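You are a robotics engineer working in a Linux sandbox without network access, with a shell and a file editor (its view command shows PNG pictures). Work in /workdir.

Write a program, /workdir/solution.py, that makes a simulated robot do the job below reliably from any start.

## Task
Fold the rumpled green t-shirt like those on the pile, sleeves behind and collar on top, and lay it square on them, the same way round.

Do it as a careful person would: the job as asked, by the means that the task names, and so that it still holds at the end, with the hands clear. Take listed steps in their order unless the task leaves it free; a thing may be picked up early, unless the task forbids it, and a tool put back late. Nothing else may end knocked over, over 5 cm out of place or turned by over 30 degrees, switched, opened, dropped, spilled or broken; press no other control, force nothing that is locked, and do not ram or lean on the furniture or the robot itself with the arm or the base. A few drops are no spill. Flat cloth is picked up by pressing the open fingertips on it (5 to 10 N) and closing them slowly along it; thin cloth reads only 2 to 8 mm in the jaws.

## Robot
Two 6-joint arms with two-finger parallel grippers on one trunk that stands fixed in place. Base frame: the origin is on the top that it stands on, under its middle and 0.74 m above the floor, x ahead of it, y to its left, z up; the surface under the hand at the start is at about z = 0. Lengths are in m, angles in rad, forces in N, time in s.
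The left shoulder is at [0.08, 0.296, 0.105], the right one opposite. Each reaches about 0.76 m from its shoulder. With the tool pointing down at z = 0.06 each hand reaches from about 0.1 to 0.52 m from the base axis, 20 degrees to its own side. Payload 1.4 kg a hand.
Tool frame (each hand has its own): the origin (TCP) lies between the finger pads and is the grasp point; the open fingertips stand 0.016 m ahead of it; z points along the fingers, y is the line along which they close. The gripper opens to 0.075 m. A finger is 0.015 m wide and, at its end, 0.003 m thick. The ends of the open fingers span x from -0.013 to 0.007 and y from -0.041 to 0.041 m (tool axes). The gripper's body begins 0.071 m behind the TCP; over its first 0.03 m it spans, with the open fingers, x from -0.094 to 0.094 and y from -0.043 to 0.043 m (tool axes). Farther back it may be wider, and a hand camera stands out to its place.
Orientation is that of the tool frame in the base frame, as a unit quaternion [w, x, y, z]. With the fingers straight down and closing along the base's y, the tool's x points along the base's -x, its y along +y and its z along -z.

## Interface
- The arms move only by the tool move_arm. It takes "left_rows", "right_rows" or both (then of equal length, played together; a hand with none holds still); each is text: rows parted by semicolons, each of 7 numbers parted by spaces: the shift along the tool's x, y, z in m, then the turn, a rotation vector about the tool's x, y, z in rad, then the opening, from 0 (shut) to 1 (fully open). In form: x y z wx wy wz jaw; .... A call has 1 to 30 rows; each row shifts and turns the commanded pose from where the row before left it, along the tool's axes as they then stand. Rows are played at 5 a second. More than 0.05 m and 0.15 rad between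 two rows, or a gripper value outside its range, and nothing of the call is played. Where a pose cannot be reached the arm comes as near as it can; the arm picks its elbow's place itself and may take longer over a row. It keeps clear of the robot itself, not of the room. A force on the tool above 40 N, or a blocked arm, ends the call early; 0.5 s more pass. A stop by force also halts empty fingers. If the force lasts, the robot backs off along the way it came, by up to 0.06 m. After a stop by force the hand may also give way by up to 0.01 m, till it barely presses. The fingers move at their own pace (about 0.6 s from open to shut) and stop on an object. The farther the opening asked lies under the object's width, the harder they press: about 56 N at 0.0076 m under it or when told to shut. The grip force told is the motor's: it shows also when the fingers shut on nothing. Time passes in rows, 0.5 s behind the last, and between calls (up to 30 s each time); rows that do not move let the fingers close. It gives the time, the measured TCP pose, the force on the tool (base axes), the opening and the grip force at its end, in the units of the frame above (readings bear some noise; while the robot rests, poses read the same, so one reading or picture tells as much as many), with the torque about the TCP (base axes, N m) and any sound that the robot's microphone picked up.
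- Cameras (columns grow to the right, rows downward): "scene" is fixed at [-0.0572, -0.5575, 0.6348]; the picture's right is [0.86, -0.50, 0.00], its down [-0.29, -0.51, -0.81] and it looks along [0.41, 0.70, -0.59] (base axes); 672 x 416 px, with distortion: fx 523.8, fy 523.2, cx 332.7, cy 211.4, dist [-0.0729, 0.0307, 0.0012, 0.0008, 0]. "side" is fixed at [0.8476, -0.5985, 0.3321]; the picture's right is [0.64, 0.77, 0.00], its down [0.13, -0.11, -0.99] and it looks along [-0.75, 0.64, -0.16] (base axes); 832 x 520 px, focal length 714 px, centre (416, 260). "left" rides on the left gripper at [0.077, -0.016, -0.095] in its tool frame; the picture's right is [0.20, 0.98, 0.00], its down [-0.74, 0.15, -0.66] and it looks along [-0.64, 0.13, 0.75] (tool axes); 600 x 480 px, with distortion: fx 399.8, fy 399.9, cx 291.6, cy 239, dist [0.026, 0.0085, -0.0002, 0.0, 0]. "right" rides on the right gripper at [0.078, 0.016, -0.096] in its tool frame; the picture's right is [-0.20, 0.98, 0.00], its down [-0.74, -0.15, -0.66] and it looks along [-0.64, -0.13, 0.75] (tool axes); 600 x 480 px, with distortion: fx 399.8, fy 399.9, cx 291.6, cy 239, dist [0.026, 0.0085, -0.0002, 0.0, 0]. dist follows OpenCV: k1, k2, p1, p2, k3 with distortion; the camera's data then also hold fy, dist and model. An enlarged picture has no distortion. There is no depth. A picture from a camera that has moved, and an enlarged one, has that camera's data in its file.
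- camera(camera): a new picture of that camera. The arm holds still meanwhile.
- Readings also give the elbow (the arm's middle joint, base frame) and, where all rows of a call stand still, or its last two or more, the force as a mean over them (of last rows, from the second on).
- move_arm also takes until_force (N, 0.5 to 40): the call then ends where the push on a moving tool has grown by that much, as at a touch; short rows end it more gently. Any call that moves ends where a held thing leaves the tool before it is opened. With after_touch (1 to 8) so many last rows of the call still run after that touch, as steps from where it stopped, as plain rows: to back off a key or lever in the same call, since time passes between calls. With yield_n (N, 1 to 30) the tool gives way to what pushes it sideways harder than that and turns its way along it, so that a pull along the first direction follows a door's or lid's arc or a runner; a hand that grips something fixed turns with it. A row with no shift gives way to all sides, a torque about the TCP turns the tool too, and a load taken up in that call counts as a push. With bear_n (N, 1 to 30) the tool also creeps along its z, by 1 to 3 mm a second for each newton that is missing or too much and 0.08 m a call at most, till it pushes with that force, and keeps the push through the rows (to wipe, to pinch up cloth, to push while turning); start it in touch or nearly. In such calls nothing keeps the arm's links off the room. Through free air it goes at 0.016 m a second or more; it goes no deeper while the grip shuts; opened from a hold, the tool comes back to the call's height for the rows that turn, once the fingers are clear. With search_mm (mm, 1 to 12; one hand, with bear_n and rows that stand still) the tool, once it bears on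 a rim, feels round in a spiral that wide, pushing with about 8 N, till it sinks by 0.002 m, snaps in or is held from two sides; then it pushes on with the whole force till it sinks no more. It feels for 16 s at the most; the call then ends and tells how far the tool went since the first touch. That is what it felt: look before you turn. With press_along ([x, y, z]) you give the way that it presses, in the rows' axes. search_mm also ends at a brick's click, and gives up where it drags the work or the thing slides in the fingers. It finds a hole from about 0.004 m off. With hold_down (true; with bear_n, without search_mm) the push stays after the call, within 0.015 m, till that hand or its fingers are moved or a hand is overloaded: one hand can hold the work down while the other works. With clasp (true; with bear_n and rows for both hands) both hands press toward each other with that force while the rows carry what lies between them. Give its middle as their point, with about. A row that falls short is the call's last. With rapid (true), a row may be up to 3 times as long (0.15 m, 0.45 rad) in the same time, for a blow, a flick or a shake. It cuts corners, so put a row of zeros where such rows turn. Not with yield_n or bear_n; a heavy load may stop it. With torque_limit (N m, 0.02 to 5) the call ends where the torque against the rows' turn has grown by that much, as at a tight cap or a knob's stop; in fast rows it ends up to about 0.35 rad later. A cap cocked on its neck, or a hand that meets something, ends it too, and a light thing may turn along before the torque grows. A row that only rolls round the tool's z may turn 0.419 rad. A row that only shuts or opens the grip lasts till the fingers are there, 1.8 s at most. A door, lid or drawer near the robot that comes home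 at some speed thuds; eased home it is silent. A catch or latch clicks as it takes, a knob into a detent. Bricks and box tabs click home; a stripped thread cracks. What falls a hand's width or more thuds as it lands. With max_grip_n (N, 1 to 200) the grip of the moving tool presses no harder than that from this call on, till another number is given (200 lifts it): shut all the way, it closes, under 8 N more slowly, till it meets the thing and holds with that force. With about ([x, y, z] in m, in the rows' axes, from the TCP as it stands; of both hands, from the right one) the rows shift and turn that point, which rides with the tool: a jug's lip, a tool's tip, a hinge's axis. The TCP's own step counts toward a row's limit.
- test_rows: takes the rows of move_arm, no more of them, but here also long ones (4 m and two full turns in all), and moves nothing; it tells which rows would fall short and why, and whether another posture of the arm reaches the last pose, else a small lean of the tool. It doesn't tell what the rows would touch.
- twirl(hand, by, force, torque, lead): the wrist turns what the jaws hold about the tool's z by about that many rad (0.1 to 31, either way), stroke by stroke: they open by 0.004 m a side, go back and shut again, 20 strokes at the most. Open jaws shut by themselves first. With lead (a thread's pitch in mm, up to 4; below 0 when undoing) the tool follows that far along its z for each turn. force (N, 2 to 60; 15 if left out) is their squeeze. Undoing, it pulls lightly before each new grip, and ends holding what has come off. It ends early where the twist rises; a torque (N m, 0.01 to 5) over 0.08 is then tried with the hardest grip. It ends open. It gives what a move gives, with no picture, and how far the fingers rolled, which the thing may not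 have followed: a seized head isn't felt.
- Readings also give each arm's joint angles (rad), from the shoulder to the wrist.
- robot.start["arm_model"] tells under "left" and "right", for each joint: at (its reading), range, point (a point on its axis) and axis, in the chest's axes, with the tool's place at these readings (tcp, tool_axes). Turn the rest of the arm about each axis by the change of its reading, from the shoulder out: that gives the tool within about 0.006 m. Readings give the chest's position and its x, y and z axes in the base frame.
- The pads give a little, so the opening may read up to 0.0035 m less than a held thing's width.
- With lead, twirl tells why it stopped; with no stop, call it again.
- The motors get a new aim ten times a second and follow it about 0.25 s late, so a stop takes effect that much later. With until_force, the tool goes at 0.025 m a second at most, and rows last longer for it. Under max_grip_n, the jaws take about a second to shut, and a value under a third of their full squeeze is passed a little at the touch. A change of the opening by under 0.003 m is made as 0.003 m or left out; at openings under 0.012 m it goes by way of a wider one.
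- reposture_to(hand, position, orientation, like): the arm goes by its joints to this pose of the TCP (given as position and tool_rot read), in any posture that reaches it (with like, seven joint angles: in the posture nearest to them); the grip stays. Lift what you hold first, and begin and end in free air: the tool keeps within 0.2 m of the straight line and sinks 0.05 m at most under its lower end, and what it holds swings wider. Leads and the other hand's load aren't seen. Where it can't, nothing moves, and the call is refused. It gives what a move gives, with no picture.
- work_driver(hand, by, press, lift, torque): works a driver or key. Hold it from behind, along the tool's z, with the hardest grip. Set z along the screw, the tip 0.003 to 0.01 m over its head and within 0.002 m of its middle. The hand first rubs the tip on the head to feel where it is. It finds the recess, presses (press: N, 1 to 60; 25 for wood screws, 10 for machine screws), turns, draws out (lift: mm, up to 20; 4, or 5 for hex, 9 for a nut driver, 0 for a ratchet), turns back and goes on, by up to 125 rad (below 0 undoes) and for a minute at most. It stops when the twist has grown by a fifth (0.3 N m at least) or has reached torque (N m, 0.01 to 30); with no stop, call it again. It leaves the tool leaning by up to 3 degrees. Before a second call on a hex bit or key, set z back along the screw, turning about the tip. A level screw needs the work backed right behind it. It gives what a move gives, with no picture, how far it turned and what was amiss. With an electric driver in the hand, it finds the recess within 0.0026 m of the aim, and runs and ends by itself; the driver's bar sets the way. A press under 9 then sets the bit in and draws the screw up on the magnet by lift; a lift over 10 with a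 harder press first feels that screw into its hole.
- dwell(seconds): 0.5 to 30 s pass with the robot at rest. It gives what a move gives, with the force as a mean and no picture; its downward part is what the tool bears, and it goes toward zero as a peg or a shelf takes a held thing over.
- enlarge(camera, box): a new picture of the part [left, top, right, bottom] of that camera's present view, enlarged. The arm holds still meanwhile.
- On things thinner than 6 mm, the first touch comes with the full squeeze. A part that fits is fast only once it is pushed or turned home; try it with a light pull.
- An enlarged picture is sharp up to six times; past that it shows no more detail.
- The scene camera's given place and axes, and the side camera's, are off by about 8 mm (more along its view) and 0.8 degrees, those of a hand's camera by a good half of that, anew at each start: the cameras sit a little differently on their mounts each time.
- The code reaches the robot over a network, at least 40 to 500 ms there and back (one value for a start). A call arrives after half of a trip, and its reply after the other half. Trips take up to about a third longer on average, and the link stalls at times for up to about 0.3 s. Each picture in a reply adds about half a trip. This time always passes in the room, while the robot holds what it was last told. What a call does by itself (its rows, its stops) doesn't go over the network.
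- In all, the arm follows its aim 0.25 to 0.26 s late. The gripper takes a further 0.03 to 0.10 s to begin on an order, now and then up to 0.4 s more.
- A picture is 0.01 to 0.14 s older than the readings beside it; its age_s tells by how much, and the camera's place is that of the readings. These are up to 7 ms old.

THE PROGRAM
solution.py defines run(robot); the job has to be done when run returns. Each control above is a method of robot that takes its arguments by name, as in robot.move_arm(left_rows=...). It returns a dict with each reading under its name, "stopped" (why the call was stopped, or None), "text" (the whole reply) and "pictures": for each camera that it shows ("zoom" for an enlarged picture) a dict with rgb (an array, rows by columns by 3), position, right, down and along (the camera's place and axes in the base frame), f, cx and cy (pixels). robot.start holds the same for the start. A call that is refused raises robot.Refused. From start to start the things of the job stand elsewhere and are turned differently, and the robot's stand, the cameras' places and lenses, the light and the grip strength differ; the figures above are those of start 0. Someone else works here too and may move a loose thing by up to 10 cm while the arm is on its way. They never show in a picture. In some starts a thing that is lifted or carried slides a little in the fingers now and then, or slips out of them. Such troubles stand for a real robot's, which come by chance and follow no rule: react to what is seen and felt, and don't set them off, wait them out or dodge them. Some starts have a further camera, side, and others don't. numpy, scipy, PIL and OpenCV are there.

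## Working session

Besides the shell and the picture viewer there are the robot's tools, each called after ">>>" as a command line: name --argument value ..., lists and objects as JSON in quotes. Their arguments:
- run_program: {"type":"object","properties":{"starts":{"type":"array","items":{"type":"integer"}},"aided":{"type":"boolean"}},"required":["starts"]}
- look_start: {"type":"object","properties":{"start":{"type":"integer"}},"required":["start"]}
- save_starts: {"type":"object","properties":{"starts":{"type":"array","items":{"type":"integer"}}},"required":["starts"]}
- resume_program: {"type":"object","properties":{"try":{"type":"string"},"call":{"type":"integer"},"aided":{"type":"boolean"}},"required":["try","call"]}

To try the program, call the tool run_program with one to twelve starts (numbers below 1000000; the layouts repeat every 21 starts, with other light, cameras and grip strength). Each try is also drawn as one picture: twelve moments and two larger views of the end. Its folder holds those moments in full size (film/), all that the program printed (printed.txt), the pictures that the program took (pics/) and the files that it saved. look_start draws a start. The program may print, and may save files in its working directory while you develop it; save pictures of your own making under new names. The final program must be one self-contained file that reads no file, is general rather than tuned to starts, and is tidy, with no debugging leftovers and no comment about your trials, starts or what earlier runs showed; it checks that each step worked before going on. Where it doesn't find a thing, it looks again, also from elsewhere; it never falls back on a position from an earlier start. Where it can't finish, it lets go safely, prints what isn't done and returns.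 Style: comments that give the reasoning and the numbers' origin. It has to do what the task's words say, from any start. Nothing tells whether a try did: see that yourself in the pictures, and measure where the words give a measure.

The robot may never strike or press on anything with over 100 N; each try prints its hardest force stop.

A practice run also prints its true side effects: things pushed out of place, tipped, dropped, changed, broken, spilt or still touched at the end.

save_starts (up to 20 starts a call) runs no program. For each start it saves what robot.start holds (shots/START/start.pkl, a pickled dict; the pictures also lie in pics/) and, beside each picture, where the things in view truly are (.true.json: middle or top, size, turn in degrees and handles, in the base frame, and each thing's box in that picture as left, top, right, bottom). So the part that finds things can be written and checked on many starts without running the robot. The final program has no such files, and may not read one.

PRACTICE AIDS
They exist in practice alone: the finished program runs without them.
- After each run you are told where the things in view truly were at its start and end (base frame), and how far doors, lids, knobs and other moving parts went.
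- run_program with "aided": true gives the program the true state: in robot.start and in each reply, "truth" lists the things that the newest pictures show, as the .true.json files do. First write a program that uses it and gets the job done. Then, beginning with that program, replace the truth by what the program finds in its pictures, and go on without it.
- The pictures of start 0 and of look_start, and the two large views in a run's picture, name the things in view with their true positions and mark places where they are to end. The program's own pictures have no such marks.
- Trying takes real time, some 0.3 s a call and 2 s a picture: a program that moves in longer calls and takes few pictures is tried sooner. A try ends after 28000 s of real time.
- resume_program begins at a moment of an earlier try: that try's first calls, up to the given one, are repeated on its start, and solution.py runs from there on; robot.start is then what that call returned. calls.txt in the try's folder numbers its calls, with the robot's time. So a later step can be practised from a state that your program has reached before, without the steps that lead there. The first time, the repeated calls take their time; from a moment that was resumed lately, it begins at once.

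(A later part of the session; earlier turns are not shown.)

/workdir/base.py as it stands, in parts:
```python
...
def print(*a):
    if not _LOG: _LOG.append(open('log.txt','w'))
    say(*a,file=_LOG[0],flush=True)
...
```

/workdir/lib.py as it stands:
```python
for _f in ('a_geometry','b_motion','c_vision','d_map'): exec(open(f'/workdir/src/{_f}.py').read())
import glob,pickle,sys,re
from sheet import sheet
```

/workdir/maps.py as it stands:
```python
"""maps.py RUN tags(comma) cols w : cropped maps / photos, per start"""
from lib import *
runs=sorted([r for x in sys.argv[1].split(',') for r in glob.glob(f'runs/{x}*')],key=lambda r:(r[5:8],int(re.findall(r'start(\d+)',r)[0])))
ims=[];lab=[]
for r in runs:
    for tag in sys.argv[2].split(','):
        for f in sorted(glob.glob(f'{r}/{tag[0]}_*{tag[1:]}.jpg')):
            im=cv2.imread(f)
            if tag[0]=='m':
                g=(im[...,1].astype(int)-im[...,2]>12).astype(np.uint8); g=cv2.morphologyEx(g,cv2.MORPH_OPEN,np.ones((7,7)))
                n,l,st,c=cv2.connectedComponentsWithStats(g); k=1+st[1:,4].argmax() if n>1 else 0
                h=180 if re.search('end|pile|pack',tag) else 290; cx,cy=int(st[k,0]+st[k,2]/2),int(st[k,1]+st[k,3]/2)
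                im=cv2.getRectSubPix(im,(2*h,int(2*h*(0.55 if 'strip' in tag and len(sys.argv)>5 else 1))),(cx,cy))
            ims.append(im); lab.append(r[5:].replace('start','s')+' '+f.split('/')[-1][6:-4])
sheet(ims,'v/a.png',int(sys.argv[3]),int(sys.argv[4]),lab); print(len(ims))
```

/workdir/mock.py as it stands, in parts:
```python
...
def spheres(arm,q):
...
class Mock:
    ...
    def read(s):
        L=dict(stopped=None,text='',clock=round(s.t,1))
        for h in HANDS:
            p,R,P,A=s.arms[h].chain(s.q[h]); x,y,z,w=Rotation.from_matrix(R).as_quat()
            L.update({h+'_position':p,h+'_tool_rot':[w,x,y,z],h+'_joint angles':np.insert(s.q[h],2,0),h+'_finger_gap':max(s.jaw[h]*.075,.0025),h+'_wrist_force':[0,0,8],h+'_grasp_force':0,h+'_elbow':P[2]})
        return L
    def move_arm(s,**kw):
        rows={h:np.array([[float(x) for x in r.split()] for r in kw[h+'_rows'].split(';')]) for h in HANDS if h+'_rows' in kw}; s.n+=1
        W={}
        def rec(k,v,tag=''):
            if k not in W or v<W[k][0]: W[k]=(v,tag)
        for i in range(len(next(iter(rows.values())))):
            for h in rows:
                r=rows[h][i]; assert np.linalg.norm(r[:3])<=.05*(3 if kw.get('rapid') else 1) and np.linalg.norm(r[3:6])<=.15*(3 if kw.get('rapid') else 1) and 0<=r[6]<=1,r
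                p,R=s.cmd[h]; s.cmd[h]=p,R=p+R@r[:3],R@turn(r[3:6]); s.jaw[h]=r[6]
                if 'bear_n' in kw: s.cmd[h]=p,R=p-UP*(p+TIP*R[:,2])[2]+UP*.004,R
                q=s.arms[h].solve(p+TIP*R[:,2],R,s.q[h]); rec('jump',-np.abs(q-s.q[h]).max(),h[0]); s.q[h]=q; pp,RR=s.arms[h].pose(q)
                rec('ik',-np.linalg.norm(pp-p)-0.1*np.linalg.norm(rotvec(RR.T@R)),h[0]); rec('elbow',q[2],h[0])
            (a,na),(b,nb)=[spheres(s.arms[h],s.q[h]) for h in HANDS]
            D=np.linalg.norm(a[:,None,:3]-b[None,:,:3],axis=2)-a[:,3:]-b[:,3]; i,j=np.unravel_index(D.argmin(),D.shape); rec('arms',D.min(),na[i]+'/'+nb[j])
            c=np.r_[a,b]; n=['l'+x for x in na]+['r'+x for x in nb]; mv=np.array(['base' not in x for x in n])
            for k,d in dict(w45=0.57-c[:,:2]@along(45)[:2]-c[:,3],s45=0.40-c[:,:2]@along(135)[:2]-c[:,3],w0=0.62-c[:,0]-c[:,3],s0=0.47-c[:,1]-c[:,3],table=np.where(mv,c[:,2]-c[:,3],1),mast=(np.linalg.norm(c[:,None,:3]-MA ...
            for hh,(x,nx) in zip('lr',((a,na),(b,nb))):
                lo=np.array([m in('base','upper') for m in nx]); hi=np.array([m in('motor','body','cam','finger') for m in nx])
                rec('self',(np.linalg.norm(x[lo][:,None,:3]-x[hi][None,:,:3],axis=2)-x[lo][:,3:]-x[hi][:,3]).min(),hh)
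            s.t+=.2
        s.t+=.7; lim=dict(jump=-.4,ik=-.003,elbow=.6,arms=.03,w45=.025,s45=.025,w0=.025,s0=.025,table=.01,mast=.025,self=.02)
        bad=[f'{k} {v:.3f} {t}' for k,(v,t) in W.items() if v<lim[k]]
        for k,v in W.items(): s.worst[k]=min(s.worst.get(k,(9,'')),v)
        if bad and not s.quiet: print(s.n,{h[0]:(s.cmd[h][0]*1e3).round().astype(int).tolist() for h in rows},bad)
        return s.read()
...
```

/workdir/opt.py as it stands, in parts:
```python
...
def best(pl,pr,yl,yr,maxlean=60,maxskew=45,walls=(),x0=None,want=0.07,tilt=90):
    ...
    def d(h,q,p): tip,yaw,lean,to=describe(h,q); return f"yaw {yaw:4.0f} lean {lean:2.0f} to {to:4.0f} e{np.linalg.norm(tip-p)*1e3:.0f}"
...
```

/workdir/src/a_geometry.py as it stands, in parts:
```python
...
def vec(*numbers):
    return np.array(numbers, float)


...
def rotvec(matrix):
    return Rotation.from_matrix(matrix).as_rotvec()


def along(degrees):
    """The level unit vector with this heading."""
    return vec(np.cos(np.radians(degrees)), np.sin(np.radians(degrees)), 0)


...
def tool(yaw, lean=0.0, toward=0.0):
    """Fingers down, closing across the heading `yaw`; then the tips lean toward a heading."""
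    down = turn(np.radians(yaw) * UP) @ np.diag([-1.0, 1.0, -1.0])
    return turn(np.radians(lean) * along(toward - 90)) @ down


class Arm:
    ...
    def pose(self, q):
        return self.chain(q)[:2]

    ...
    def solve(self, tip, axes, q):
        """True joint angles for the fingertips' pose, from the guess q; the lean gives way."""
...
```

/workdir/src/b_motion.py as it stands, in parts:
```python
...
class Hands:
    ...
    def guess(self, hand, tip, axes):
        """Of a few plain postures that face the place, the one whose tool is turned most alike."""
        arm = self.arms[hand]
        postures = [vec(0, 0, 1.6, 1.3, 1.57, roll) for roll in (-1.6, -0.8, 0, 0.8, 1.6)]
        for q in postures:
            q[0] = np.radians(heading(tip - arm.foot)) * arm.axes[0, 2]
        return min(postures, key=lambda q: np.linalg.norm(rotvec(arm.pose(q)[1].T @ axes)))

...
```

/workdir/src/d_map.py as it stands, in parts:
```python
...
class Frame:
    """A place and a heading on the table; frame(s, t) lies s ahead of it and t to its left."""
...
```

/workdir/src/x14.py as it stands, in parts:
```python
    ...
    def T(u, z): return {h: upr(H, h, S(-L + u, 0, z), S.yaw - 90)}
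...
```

```bash
cd /workdir && python maps.py 025 pflip 4 450; grep -n "pinch miss\|>>" runs/025_start[04]/log.txt | cut -c1-200
```

```text
8
runs/025_start0/log.txt:33:   pinch miss {'left': array([ 0., -1.,  7.]), 'right': array([2., 1., 4.])}
runs/025_start0/log.txt:55:   pinch miss {'left': array([4., 1., 3.]), 'right': array([1., 1., 3.])}
runs/025_start0/log.txt:70:     >> the left forearm leant on something, up to 12 N
runs/025_start0/log.txt:72:     >> the left forearm leant on something, up to 13 N
runs/025_start0/log.txt:75:     >> the left forearm leant on something, up to 4 N
runs/025_start0/log.txt:80:   pinch miss {'left': array([2., 0., 6.]), 'right': array([2., 3., 1.])}
runs/025_start0/log.txt:98:   pinch miss {'left': array([ 2., -2.,  9.]), 'right': array([-1.,  6., 15.])}
runs/025_start4/log.txt:33:   pinch miss {'left': array([ 0., -0.,  5.]), 'right': array([1., 2., 7.])}
runs/025_start4/log.txt:54:   pinch miss {'left': array([4., 1., 5.]), 'right': array([1., 1., 5.])}
runs/025_start4/log.txt:76:   pinch miss {'left': array([ 9., -4.,  5.]), 'right': array([0., 1., 4.])}
runs/025_start4/log.txt:94:   pinch miss {'left': array([1., 0., 6.]), 'right': array([ 3.,  6., 15.])}
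```

View /workdir/v/a.png

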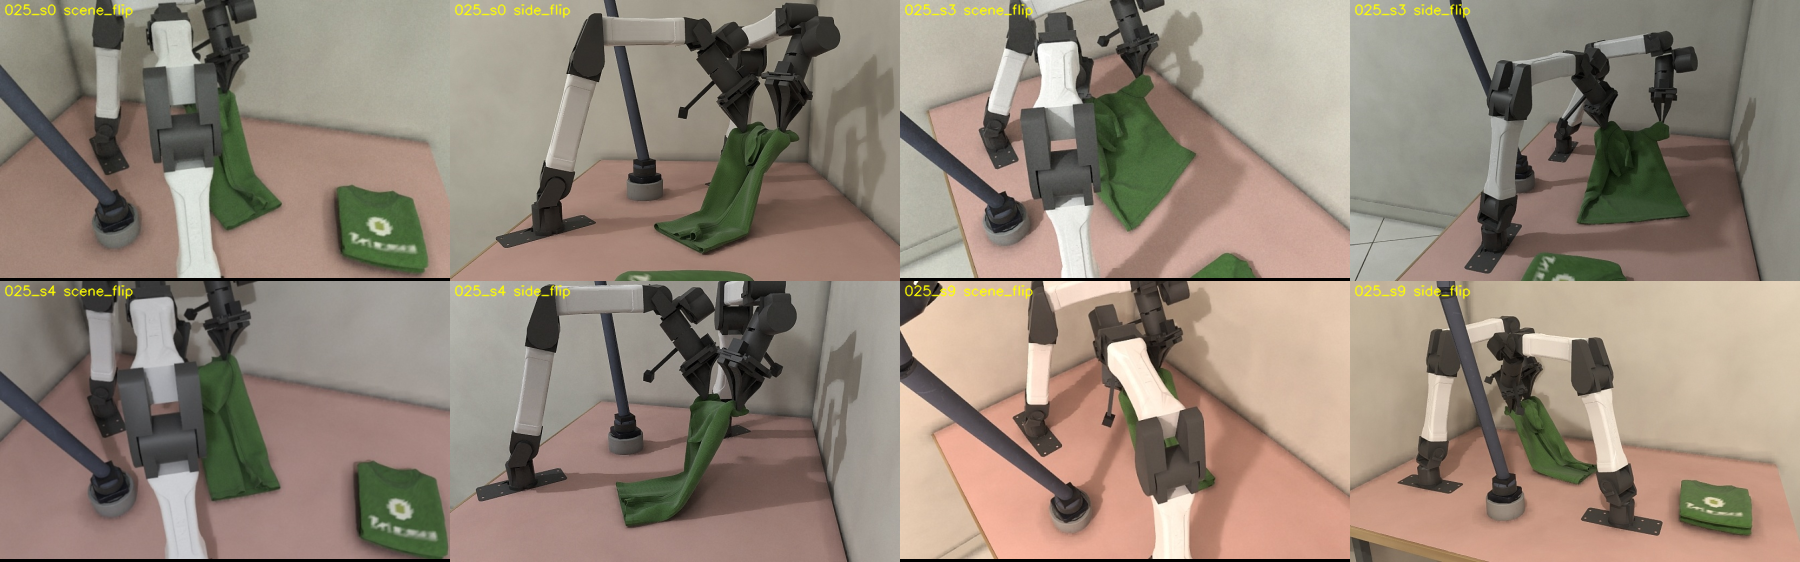

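```bash
cd /workdir && sed -n 62,125p runs/025_start0/log.txt | cut -c1-220; python - <<'EOF'
import cv2,glob,numpy as np
for r in (0,4):
    im=cv2.imread(glob.glob(f'/workdir/runs/025_start{r}/m_*half.jpg')[0])[::-1,::-1].astype(int)
    X=-0.06+(np.arange(im.shape[0])+.5)*0.001-.001; Y=-0.72+(np.arange(im.shape[1])+.5)*.001-.001
    t=(im[...,2]-im[...,1]>25)
    x,y=np.meshgrid(X,Y,indexing='ij'); d=(x+y)/2**.5; e=(y-x)/2**.5
    for a in (-.3,-.25,-.2,-.15,-.1):
        k=t&(abs(e-a)<.005); print(r,a,np.percentile(d[k],99.8).round(3))
EOF
```

```text
[73] 3s t=158.2 n=25   | l [260 302 295] F[ 0  0 -2] g74.8/0 | r [ 167 -129  361] F[ 1 -1  0] g75.1/0
[75] 1s t=160.0 n=4   | r [302 -61 394] F[-2 -1 -4] g75.1/0
[77] 1s t=163.0 n=10   | l [164 131 361] F[0 2 1] g74.8/0 | r [ 254 -303  297] F[-1 -1  3] g75.1/0
[79] 1s t=164.8 n=4   | l [305  61 392] F[-2  0 -5] g74.8/0
half [ 0.2948012  -0.16239243  0.        ] 86.74375518168576 0.007877802702305467 0.4301419378030757 -0.238182356107888
    half c [[231, 274, 2], [224, -168, 9], [462, -158, 10], [529, 178, 6]] own [[455, -159, 2], [308, -160, 10], [374, 183, 8], [529, 178, 6]] neck [287, 262, 2] open 0.73 top 0.022
[81] 2s t=169.4 n=17   | l [503 125 104] F[-6  2 -2] g74.8/0 | r [ 415 -166  105] F[-5 -2 -2] g75.1/0
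[82] 2s t=170.6 n=3   | l [535 145  29] F[-2 -1  2] g30.0/0 | r [ 438 -149   13] F[-4 -1  0] g30.0/0
     >> the left forearm leant on something, up to 12 N
[83] 2s t=171.5 n=1   | l [530 150   9] F[1 0 1] g30.0/0 | r [ 438 -143   15] F[-4 -2 -1] g30.0/0
     >> the left forearm leant on something, up to 13 N
[84] 3s t=172.4 n=1   | l [526 151   8] F[-3  0 -1] g30.0/0 | r [ 437 -143   15] F[-4 -2 -2] g30.0/0
[85] 5s t=173.8 n=4 {'bear_n': 8}  | l [529 150   5] F[ 0 -1  3] g30.2/0
     >> the left forearm leant on something, up to 4 N
[86] 5s t=175.3 n=4 {'bear_n': 8}  | l [532 148   6] F[0 0 7] g30.2/0
[87] 5s t=176.8 n=4 {'bear_n': 8}  | r [ 439 -143    6] F[ 1 -1  2] g30.0/0
[88] 5s t=178.2 n=4 {'bear_n': 8}  | r [ 440 -142    1] F[2 1 7] g30.0/0
[89] 5s t=179.7 n=4 {'bear_n': 8}  | r [ 440 -142    1] F[4 0 8] g30.0/0
   pinch miss {'left': array([2., 0., 6.]), 'right': array([2., 3., 1.])}
[90] 24s t=185.4 n=1   | l [534 146   5] F[-2  0  4] g3.5/16 | r [ 439 -142    0] F[0 0 6] g3.5/13
[91] 4s t=186.3 n=1   | l [527 148  11] F[ 6 -2  1] g3.5/16 | r [ 435 -144    8] F[ 0 -1 -1] g3.5/14
[92] 19s t=190.5 n=17   | l [295 161  28] F[ 2 -1  2] g3.5/16 | r [ 339 -135   23] F[3 3 0] g3.5/13
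[93] 5s t=191.5 n=1   | l [294 163  27] F[1 0 2] g18.6/0 | r [ 339 -137   24] F[1 1 1] g18.6/0
[94] 6s t=193.8 n=7   | l [290 168 134] F[-4  1 -2] g18.6/0 | r [ 339 -136  134] F[-6 -3 -3] g18.6/0
[95] 2s t=197.5 n=15   | l [257 302 295] F[ 0 -1 -2] g75.1/0 | r [ 168 -133  361] F[-1  2  0] g75.1/0
[97] 1s t=199.3 n=4   | r [307 -62 393] F[-2  0 -5] g75.1/0
[99] 1s t=202.4 n=10   | l [166 130 363] F[1 2 1] g75.1/0 | r [ 248 -299  297] F[1 1 4] g75.1/0
[101] 1s t=204.2 n=4   | l [302  61 392] F[-2 -1 -1] g75.1/0
    back c [[231, 258, 6], [230, -166, 9], [386, -160, 13], [375, 256, 14]] own [[353, -148, 27], [314, -159, 10], [372, 177, 19], [293, 190, 23]] neck [302, 260, 2] open 0.47 top 0.036
[103] 3s t=209.6 n=21   | l [355 198 104] F[-1  1  0] g75.1/0 | r [238  97  86] F[-2 -3  0] g75.1/0
[104] 3s t=211.1 n=4   | l [374 214  16] F[ 0 -1  1] g40.0/0 | r [259 212  17] F[-2 -6  0] g40.0/0
[105] 4s t=211.9 n=1   | l [375 214  13] F[4 1 0] g40.0/0 | r [258 215  15] F[ -3 -11   0] g40.0/0
[106] 4s t=212.8 n=1   | l [373 212  15] F[ 8  3 -2] g40.0/0 | r [257 217  16] F[-5 -8  2] g40.0/0
[107] 8s t=214.3 n=4 {'bear_n': 8}  | l [370 210  10] F[3 2 6] g40.0/0
[108] 9s t=215.8 n=4 {'bear_n': 8}  | l [370 210   9] F[3 1 8] g40.0/0
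[109] 9s t=217.2 n=4 {'bear_n': 8}  | r [259 223  15] F[-2 -2  4] g40.0/0
   pinch miss {'left': array([ 2., -2.,  9.]), 'right': array([-1.,  6., 15.])}
[110] 8s t=218.3 n=1   | l [365 208   9] F[1 0 6] g3.0/56 | r [266 227  16] F[0 1 4] g3.8/56
[111] 6s t=219.3 n=1   | l [358 209  27] F[ 0  0 -2] g3.0/56 | r [261 222  23] F[-1 -5 -2] g3.8/56
[112] 18s t=222.2 n=10   | l [360 103 206] F[-2  2 -2] g3.0/56 | r [256 108 205] F[3 5 3] g3.8/56
    flip c [[244, 164, 193], [208, -127, 8], [364, -129, 13], [370, 160, 186]] own [[327, -116, 28], [294, -124, 10], [364, 96, 186], [311, 113, 212]] neck [318, 163, 176] open 0.3 top 0.217
[115] 23s t=226.2 n=14   | l [356 -88  28] F[-7  6  0] g3.0/56 | r [248 -76  34] F[2 1 2] g3.8/56
[116] 35s t=231.9 n=1   | l [360 -91  28] F[-2  1  1] g22.1/0 | r [245 -79  32] F[1 2 0] g23.0/0
[117] 9s t=233.6 n=5   | l [372 -87 103] F[ 0  0 -2] g22.1/0 | r [227 -88 108] F[ 0 -2 -3] g23.0/0
[118] 3s t=235.0 n=4   | r [ 246 -207  163] F[-3 -1 -4] g23.0/0
[119] 3s t=239.3 n=18   | l [256 303 308] F[1 0 1] g74.8/0 | r [ 169 -131  360] F[0 1 2] g74.8/0
[121] 1s t=241.1 n=4   | r [304 -62 394] F[-2  0 -5] g74.8/0
[123] 1s t=244.2 n=11   | l [167 131 356] F[0 1 2] g74.8/0 | r [ 250 -300  301] F[1 1 2] g74.8/0
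[125] 1s t=246.0 n=4   | l [304  60 393] F[-2 -1 -4] g74.8/0
    pack c [[214, 41, 10], [208, -130, 8], [368, -132, 9], [367, 9, 7]] own [[304, -130, 18], [293, -128, 10], [359, -88, 18], [312, -121, 46]] neck [317, -22, 38] open 0.2 top 0.063
0 -0.3 0.537
0 -0.25 0.538
0 -0.2 0.54
0 -0.15 0.542
0 -0.1 0.539
4 -0.3 0.554
4 -0.25 0.554
4 -0.2 0.554
4 -0.15 0.554
4 -0.1 0.554
```

```bash
cd /workdir && cat > t20.py <<'EOF'
import cv2,glob,numpy as np,re
seen={}
for f in sorted(glob.glob('/workdir/runs/0[12]*/m_*flat.jpg')+glob.glob('/workdir/runs/0[12]*/m_*strip.jpg')):
    k=int(re.findall(r'start(\d+)',f)[0])
    im=cv2.imread(f)[::-1,::-1].astype(int)
    X=-0.06+(np.arange(im.shape[0])+.5)*0.001-.001; Y=-0.72+(np.arange(im.shape[1])+.5)*.001-.001
    if im.shape[:2]!=(860,1240): continue
    t=((im[...,2]-im[...,1])/(im.sum(2)+20)>0.04); t=cv2.morphologyEx(t.astype(np.uint8),cv2.MORPH_OPEN,np.ones((5,5)))>0
    x,y=np.meshgrid(X,Y,indexing='ij'); d=(x+y)/2**.5; e=(y-x)/2**.5
    seen.setdefault(k,[]).append(([np.percentile(d[t&(abs(e-a)<.005)],99.8).round(3) for a in (-.25,-.12)],np.percentile(x[t&(abs(y+.02)<.005)],99.8).round(3)))
for k in sorted(seen): print(k,[(list(map(float,a)),float(b)) for a,b in seen[k][-2:]])
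EOF
python t20.py; cat > t18.py <<'EOF'
exec(open('/workdir/opt.py').read())
p=vec(.535,.145,.015); R=tool(-48,25,-48); a=H.arms['left']; q=a.solve(p,R,H.guess('left',p,R)); c,n=spheres(a,q); d=c[:,:2]@along(45)[:2]+c[:,3]; print([(n[i],d[i].round(3)) for i in np.argsort(-d)[:4]])
for yaw in range(-180,61,15):
  for lean in (-30,0,15,30):
    R=tool(yaw,lean,yaw); q=a.solve(p,R,H.guess('left',p,R)); pp,RR=a.pose(q)
    if np.linalg.norm(rotvec(RR.T@R))>.08: continue
    c,n=spheres(a,q); d=c[:,:2]@along(45)[:2]+c[:,3]; i=d.argmax(); print(yaw,lean,n[i],d[i].round(3),(c[:,0]+c[:,3]).max().round(3))
EOF
python t18.py
```

```text
[('w2', np.float64(0.541)), ('w2', np.float64(0.533)), ('body', np.float64(0.532)), ('body', np.float64(0.53))]
-135 -30 cam 0.526 0.583
-90 30 cam 0.618 0.612
-75 30 cam 0.587 0.606
-60 15 body 0.548 0.603
-60 30 body 0.555 0.589
-45 15 w2 0.537 0.607
-45 30 w2 0.539 0.583
-30 15 w2 0.538 0.609
-30 30 body 0.529 0.58
-15 15 body 0.546 0.608
-15 30 body 0.53 0.575
0 15 body 0.551 0.609
0 30 body 0.529 0.569
15 15 body 0.552 0.606
15 30 body 0.526 0.575
30 30 body 0.521 0.58
45 30 body 0.515 0.586
```

```bash
cd /workdir && sed -i 's/    if im.shape\[:2\]!=(860,1240): continue/    if im.shape[0]<850: continue/' t20.py && python t20.py; python -c "
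import cv2,glob
print({cv2.imread(f).shape for f in glob.glob('/workdir/runs/0[12]*/m_*flat.jpg')})"; grep -h "leant" runs/*/log.txt | sort | uniq -c | sort -rn | head
```

```text
0 [([0.54, 0.547], 0.763), ([0.54, 0.547], 0.765)]
1 [([0.548, 0.548], 0.795), ([0.547, 0.547], 0.794)]
2 [([0.663, 0.664], 0.634), ([0.664, 0.659], 0.636)]
3 [([0.713, 0.657], 0.678), ([0.714, 0.657], 0.678)]
4 [([0.561, 0.561], 0.8), ([0.559, 0.559], 0.801)]
5 [([0.557, 0.558], 0.8), ([0.557, 0.558], 0.8)]
9 [([0.726, 0.656], 0.8), ([0.721, 0.656], 0.8)]
10 [([0.728, 0.621], 0.706), ([0.738, 0.616], 0.706)]
17 [([0.585, 0.651], 0.596), ([0.584, 0.646], 0.596)]
{(862, 1240, 3)}
      1      >> the left upper arm leant on something, up to 62 N
      1      >> the left upper arm leant on something, up to 10 N
      1      >> the left forearm leant on something, up to 4 N
      1      >> the left forearm leant on something, up to 30 N
      1      >> the left forearm leant on something, up to 13 N
      1      >> the left forearm leant on something, up to 12 N
```

View /workdir/runs/025_start0/film.png

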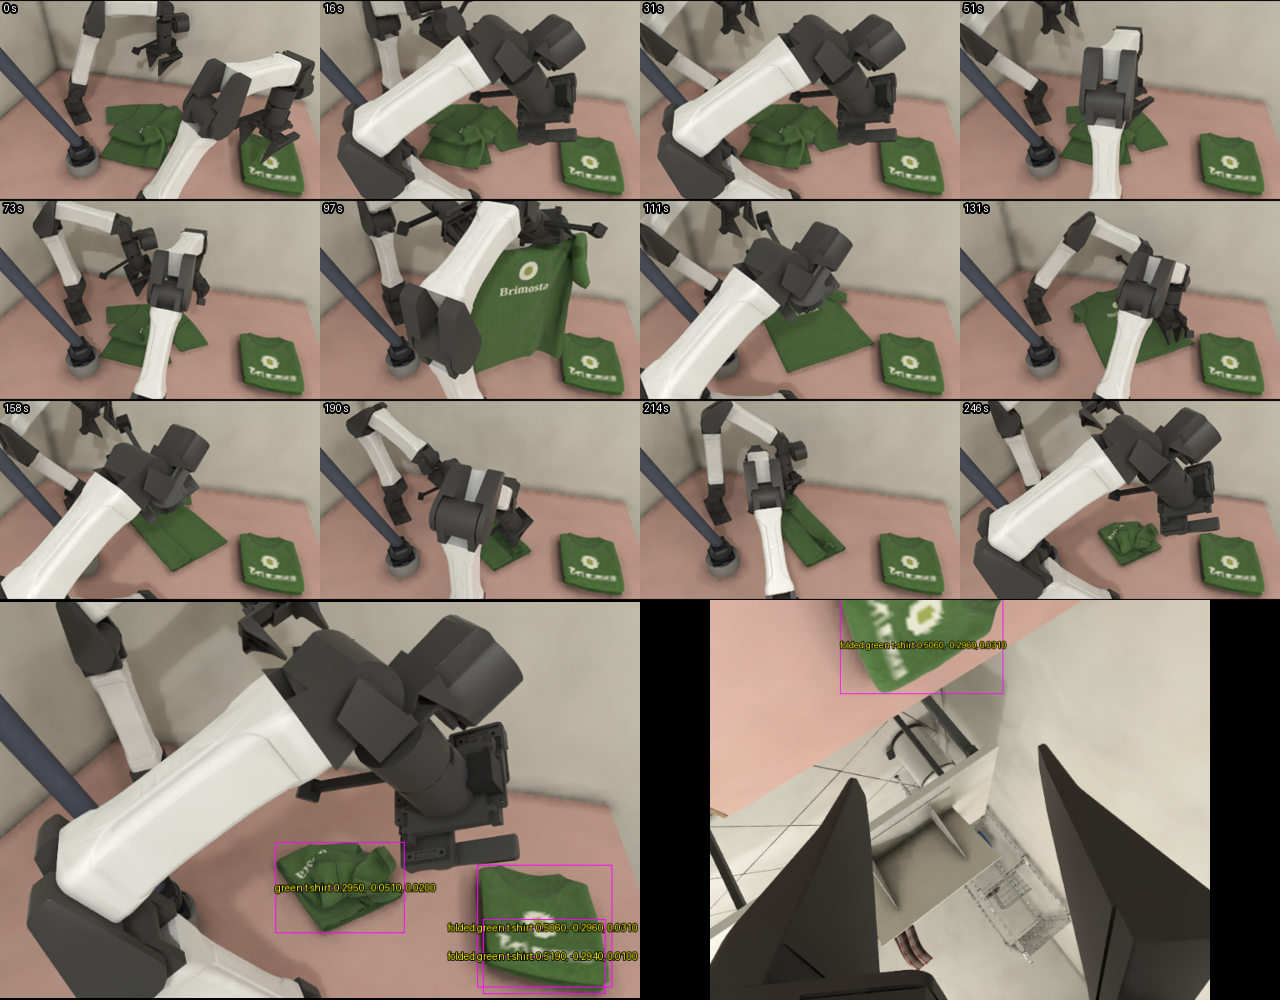

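```bash
cd /workdir
sed -i 's/w45=0.57-/w45=0.54-/; s/w0=0.62-/w0=0.595-/; s/w45=.025,s45=.025,w0=.025/w45=.015,s45=.025,w0=.015/' mock.py
cat > t18.py <<'EOF'
exec(open('/workdir/opt.py').read())
WL=((45,.56),(135,.39),(0,.62))
S=Frame((0.315,0.025),91)
def go(name,pts,**kw):
    x=None
    for pl,pr,yl,yr,ml in pts:
        x,s=best(pl,pr,yl,yr,ml,x0=x,walls=WL,tilt=3 if ml==30 else 90,**kw); print(name,(pl*1e3).round(),(pr*1e3).round(),s)
go('flip',[(S(s,-.074,z),S(s,.074,z),-72,76,ml) for s,z,ml in ((.195,0,30),(.15,.06,60),(0,.175,60),(-.1,.11,60),(-.2,.025,60))],maxskew=6)
for yl,yr in ((-89,-30),(-89,-45),(-70,-30),(-89,80),(-89,-5)):
  go(f'pick {yl} {yr}',[(S(s,-.065,z),S(s,.065,z),yl,yr,ml) for s,z,ml in ((-.18,0.01,30),(-.12,0.01,30),(-.08,.2,60))],maxskew=6)
EOF
python t18.py
```

```text
flip [386. 221.   0.] [238. 219.   0.] L yaw  -68 lean 23 to  -76 e0 | R yaw   70 lean 30 to   64 e0 | arms 0.058 fore/w2 table 0.029 self 0.180 [0.041 0.175 0.148]
flip [386. 176.  60.] [238. 174.  60.] L yaw  -70 lean 17 to  -94 e0 | R yaw   78 lean 37 to   63 e0 | arms 0.066 fore/w2 table 0.073 self 0.180 [0.064 0.175 0.13 ]
flip [389.  26. 175.] [241.  24. 175.] L yaw  -69 lean 24 to  -86 e0 | R yaw   78 lean 29 to   54 e0 | arms 0.066 fore/w2 table 0.103 self 0.121 [0.167 0.175 0.148]
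flip [391. -74. 110.] [243. -76. 110.] L yaw  -70 lean 26 to  -84 e0 | R yaw   78 lean 22 to   49 e0 | arms 0.066 fore/w2 table 0.098 self 0.091 [0.235 0.175 0.156]
flip [ 392. -174.   25.] [ 245. -176.   25.] L yaw  -70 lean 31 to  -82 e0 | R yaw   82 lean 17 to   37 e0 | arms 0.066 fore/w2 table 0.051 self 0.046 [0.258 0.175 0.163]
pick -89 -30 [ 383. -154.   10.] [ 253. -156.   10.] L yaw  -92 lean 30 to  -99 e0 | R yaw  -24 lean 30 to  -18 e0 | arms 0.053 body/body table 0.039 self 0.096 [0.25  0.175 0.159]
pick -89 -30 [382. -94.  10.] [252. -96.  10.] L yaw  -93 lean 30 to  -99 e0 | R yaw  -24 lean 30 to  -18 e0 | arms 0.053 body/body table 0.039 self 0.147 [0.208 0.175 0.156]
pick -89 -30 [381. -54. 200.] [251. -56. 200.] L yaw  -83 lean 44 to  -92 e0 | R yaw  -36 lean 24 to   38 e0 | arms 0.065 body/body table 0.105 self 0.185 [0.187 0.175 0.159]
pick -89 -45 [ 383. -154.   10.] [ 253. -156.   10.] L yaw  -94 lean 30 to -100 e0 | R yaw  -39 lean 30 to  -32 e0 | arms 0.049 fore/w2 table 0.038 self 0.117 [0.247 0.175 0.157]
pick -89 -45 [382. -94.  10.] [252. -96.  10.] L yaw  -95 lean 30 to -102 e0 | R yaw  -39 lean 30 to  -32 e0 | arms 0.049 fore/w2 table 0.038 self 0.158 [0.203 0.175 0.153]
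pick -89 -45 [381. -54. 200.] [251. -56. 200.] L yaw  -83 lean 40 to  -83 e0 | R yaw  -51 lean 24 to   23 e0 | arms 0.066 body/body table 0.105 self 0.183 [0.198 0.175 0.181]
pick -70 -30 [ 383. -154.   10.] [ 253. -156.   10.] L yaw  -76 lean 28 to  -83 e0 | R yaw  -24 lean 30 to  -18 e0 | arms 0.051 body/body table 0.038 self 0.096 [0.258 0.175 0.174]
pick -70 -30 [382. -94.  10.] [252. -96.  10.] L yaw  -76 lean 29 to  -83 e0 | R yaw  -24 lean 30 to  -18 e0 | arms 0.051 body/body table 0.038 self 0.146 [0.243 0.175 0.172]
pick -70 -30 [381. -54. 200.] [251. -56. 200.] L yaw  -64 lean 38 to  -84 e0 | R yaw  -36 lean 22 to   27 e0 | arms 0.065 body/body table 0.103 self 0.136 [0.212 0.175 0.164]
pick -89 80 [ 383. -154.   10.] [ 253. -156.   10.] L yaw  -93 lean 30 to -100 e0 | R yaw   83 lean 30 to   77 e0 | arms 0.054 body/body table 0.039 self 0.073 [0.249 0.175 0.158]
pick -89 80 [382. -94.  10.] [252. -96.  10.] L yaw  -83 lean 16 to  -95 e0 | R yaw   77 lean 30 to   71 e0 | arms 0.055 body/body table 0.039 self 0.066 [0.241 0.175 0.162]
pick -89 80 [381. -54. 200.] [251. -56. 200.] L yaw  -88 lean 32 to  -84 e0 | R yaw   84 lean 26 to   44 e0 | arms 0.066 fore/w2 table 0.102 self 0.113 [0.195 0.175 0.18 ]
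pick -89 -5 [ 383. -154.   10.] [ 253. -156.   10.] L yaw  -92 lean 30 to  -98 e0 | R yaw   -4 lean 30 to    1 e0 | arms 0.057 body/body table 0.039 self 0.064 [0.251 0.175 0.16 ]
pick -89 -5 [382. -94.  10.] [252. -96.  10.] L yaw  -83 lean 20 to  -92 e0 | R yaw    0 lean 30 to    6 e0 | arms 0.061 body/body table 0.039 self 0.107 [0.236 0.175 0.163]
pick -89 -5 [381. -54. 200.] [251. -56. 200.] L yaw  -83 lean 39 to  -87 e0 | R yaw   -2 lean 34 to    6 e0 | arms 0.065 body/body table 0.104 self 0.165 [0.194 0.175 0.171]
```

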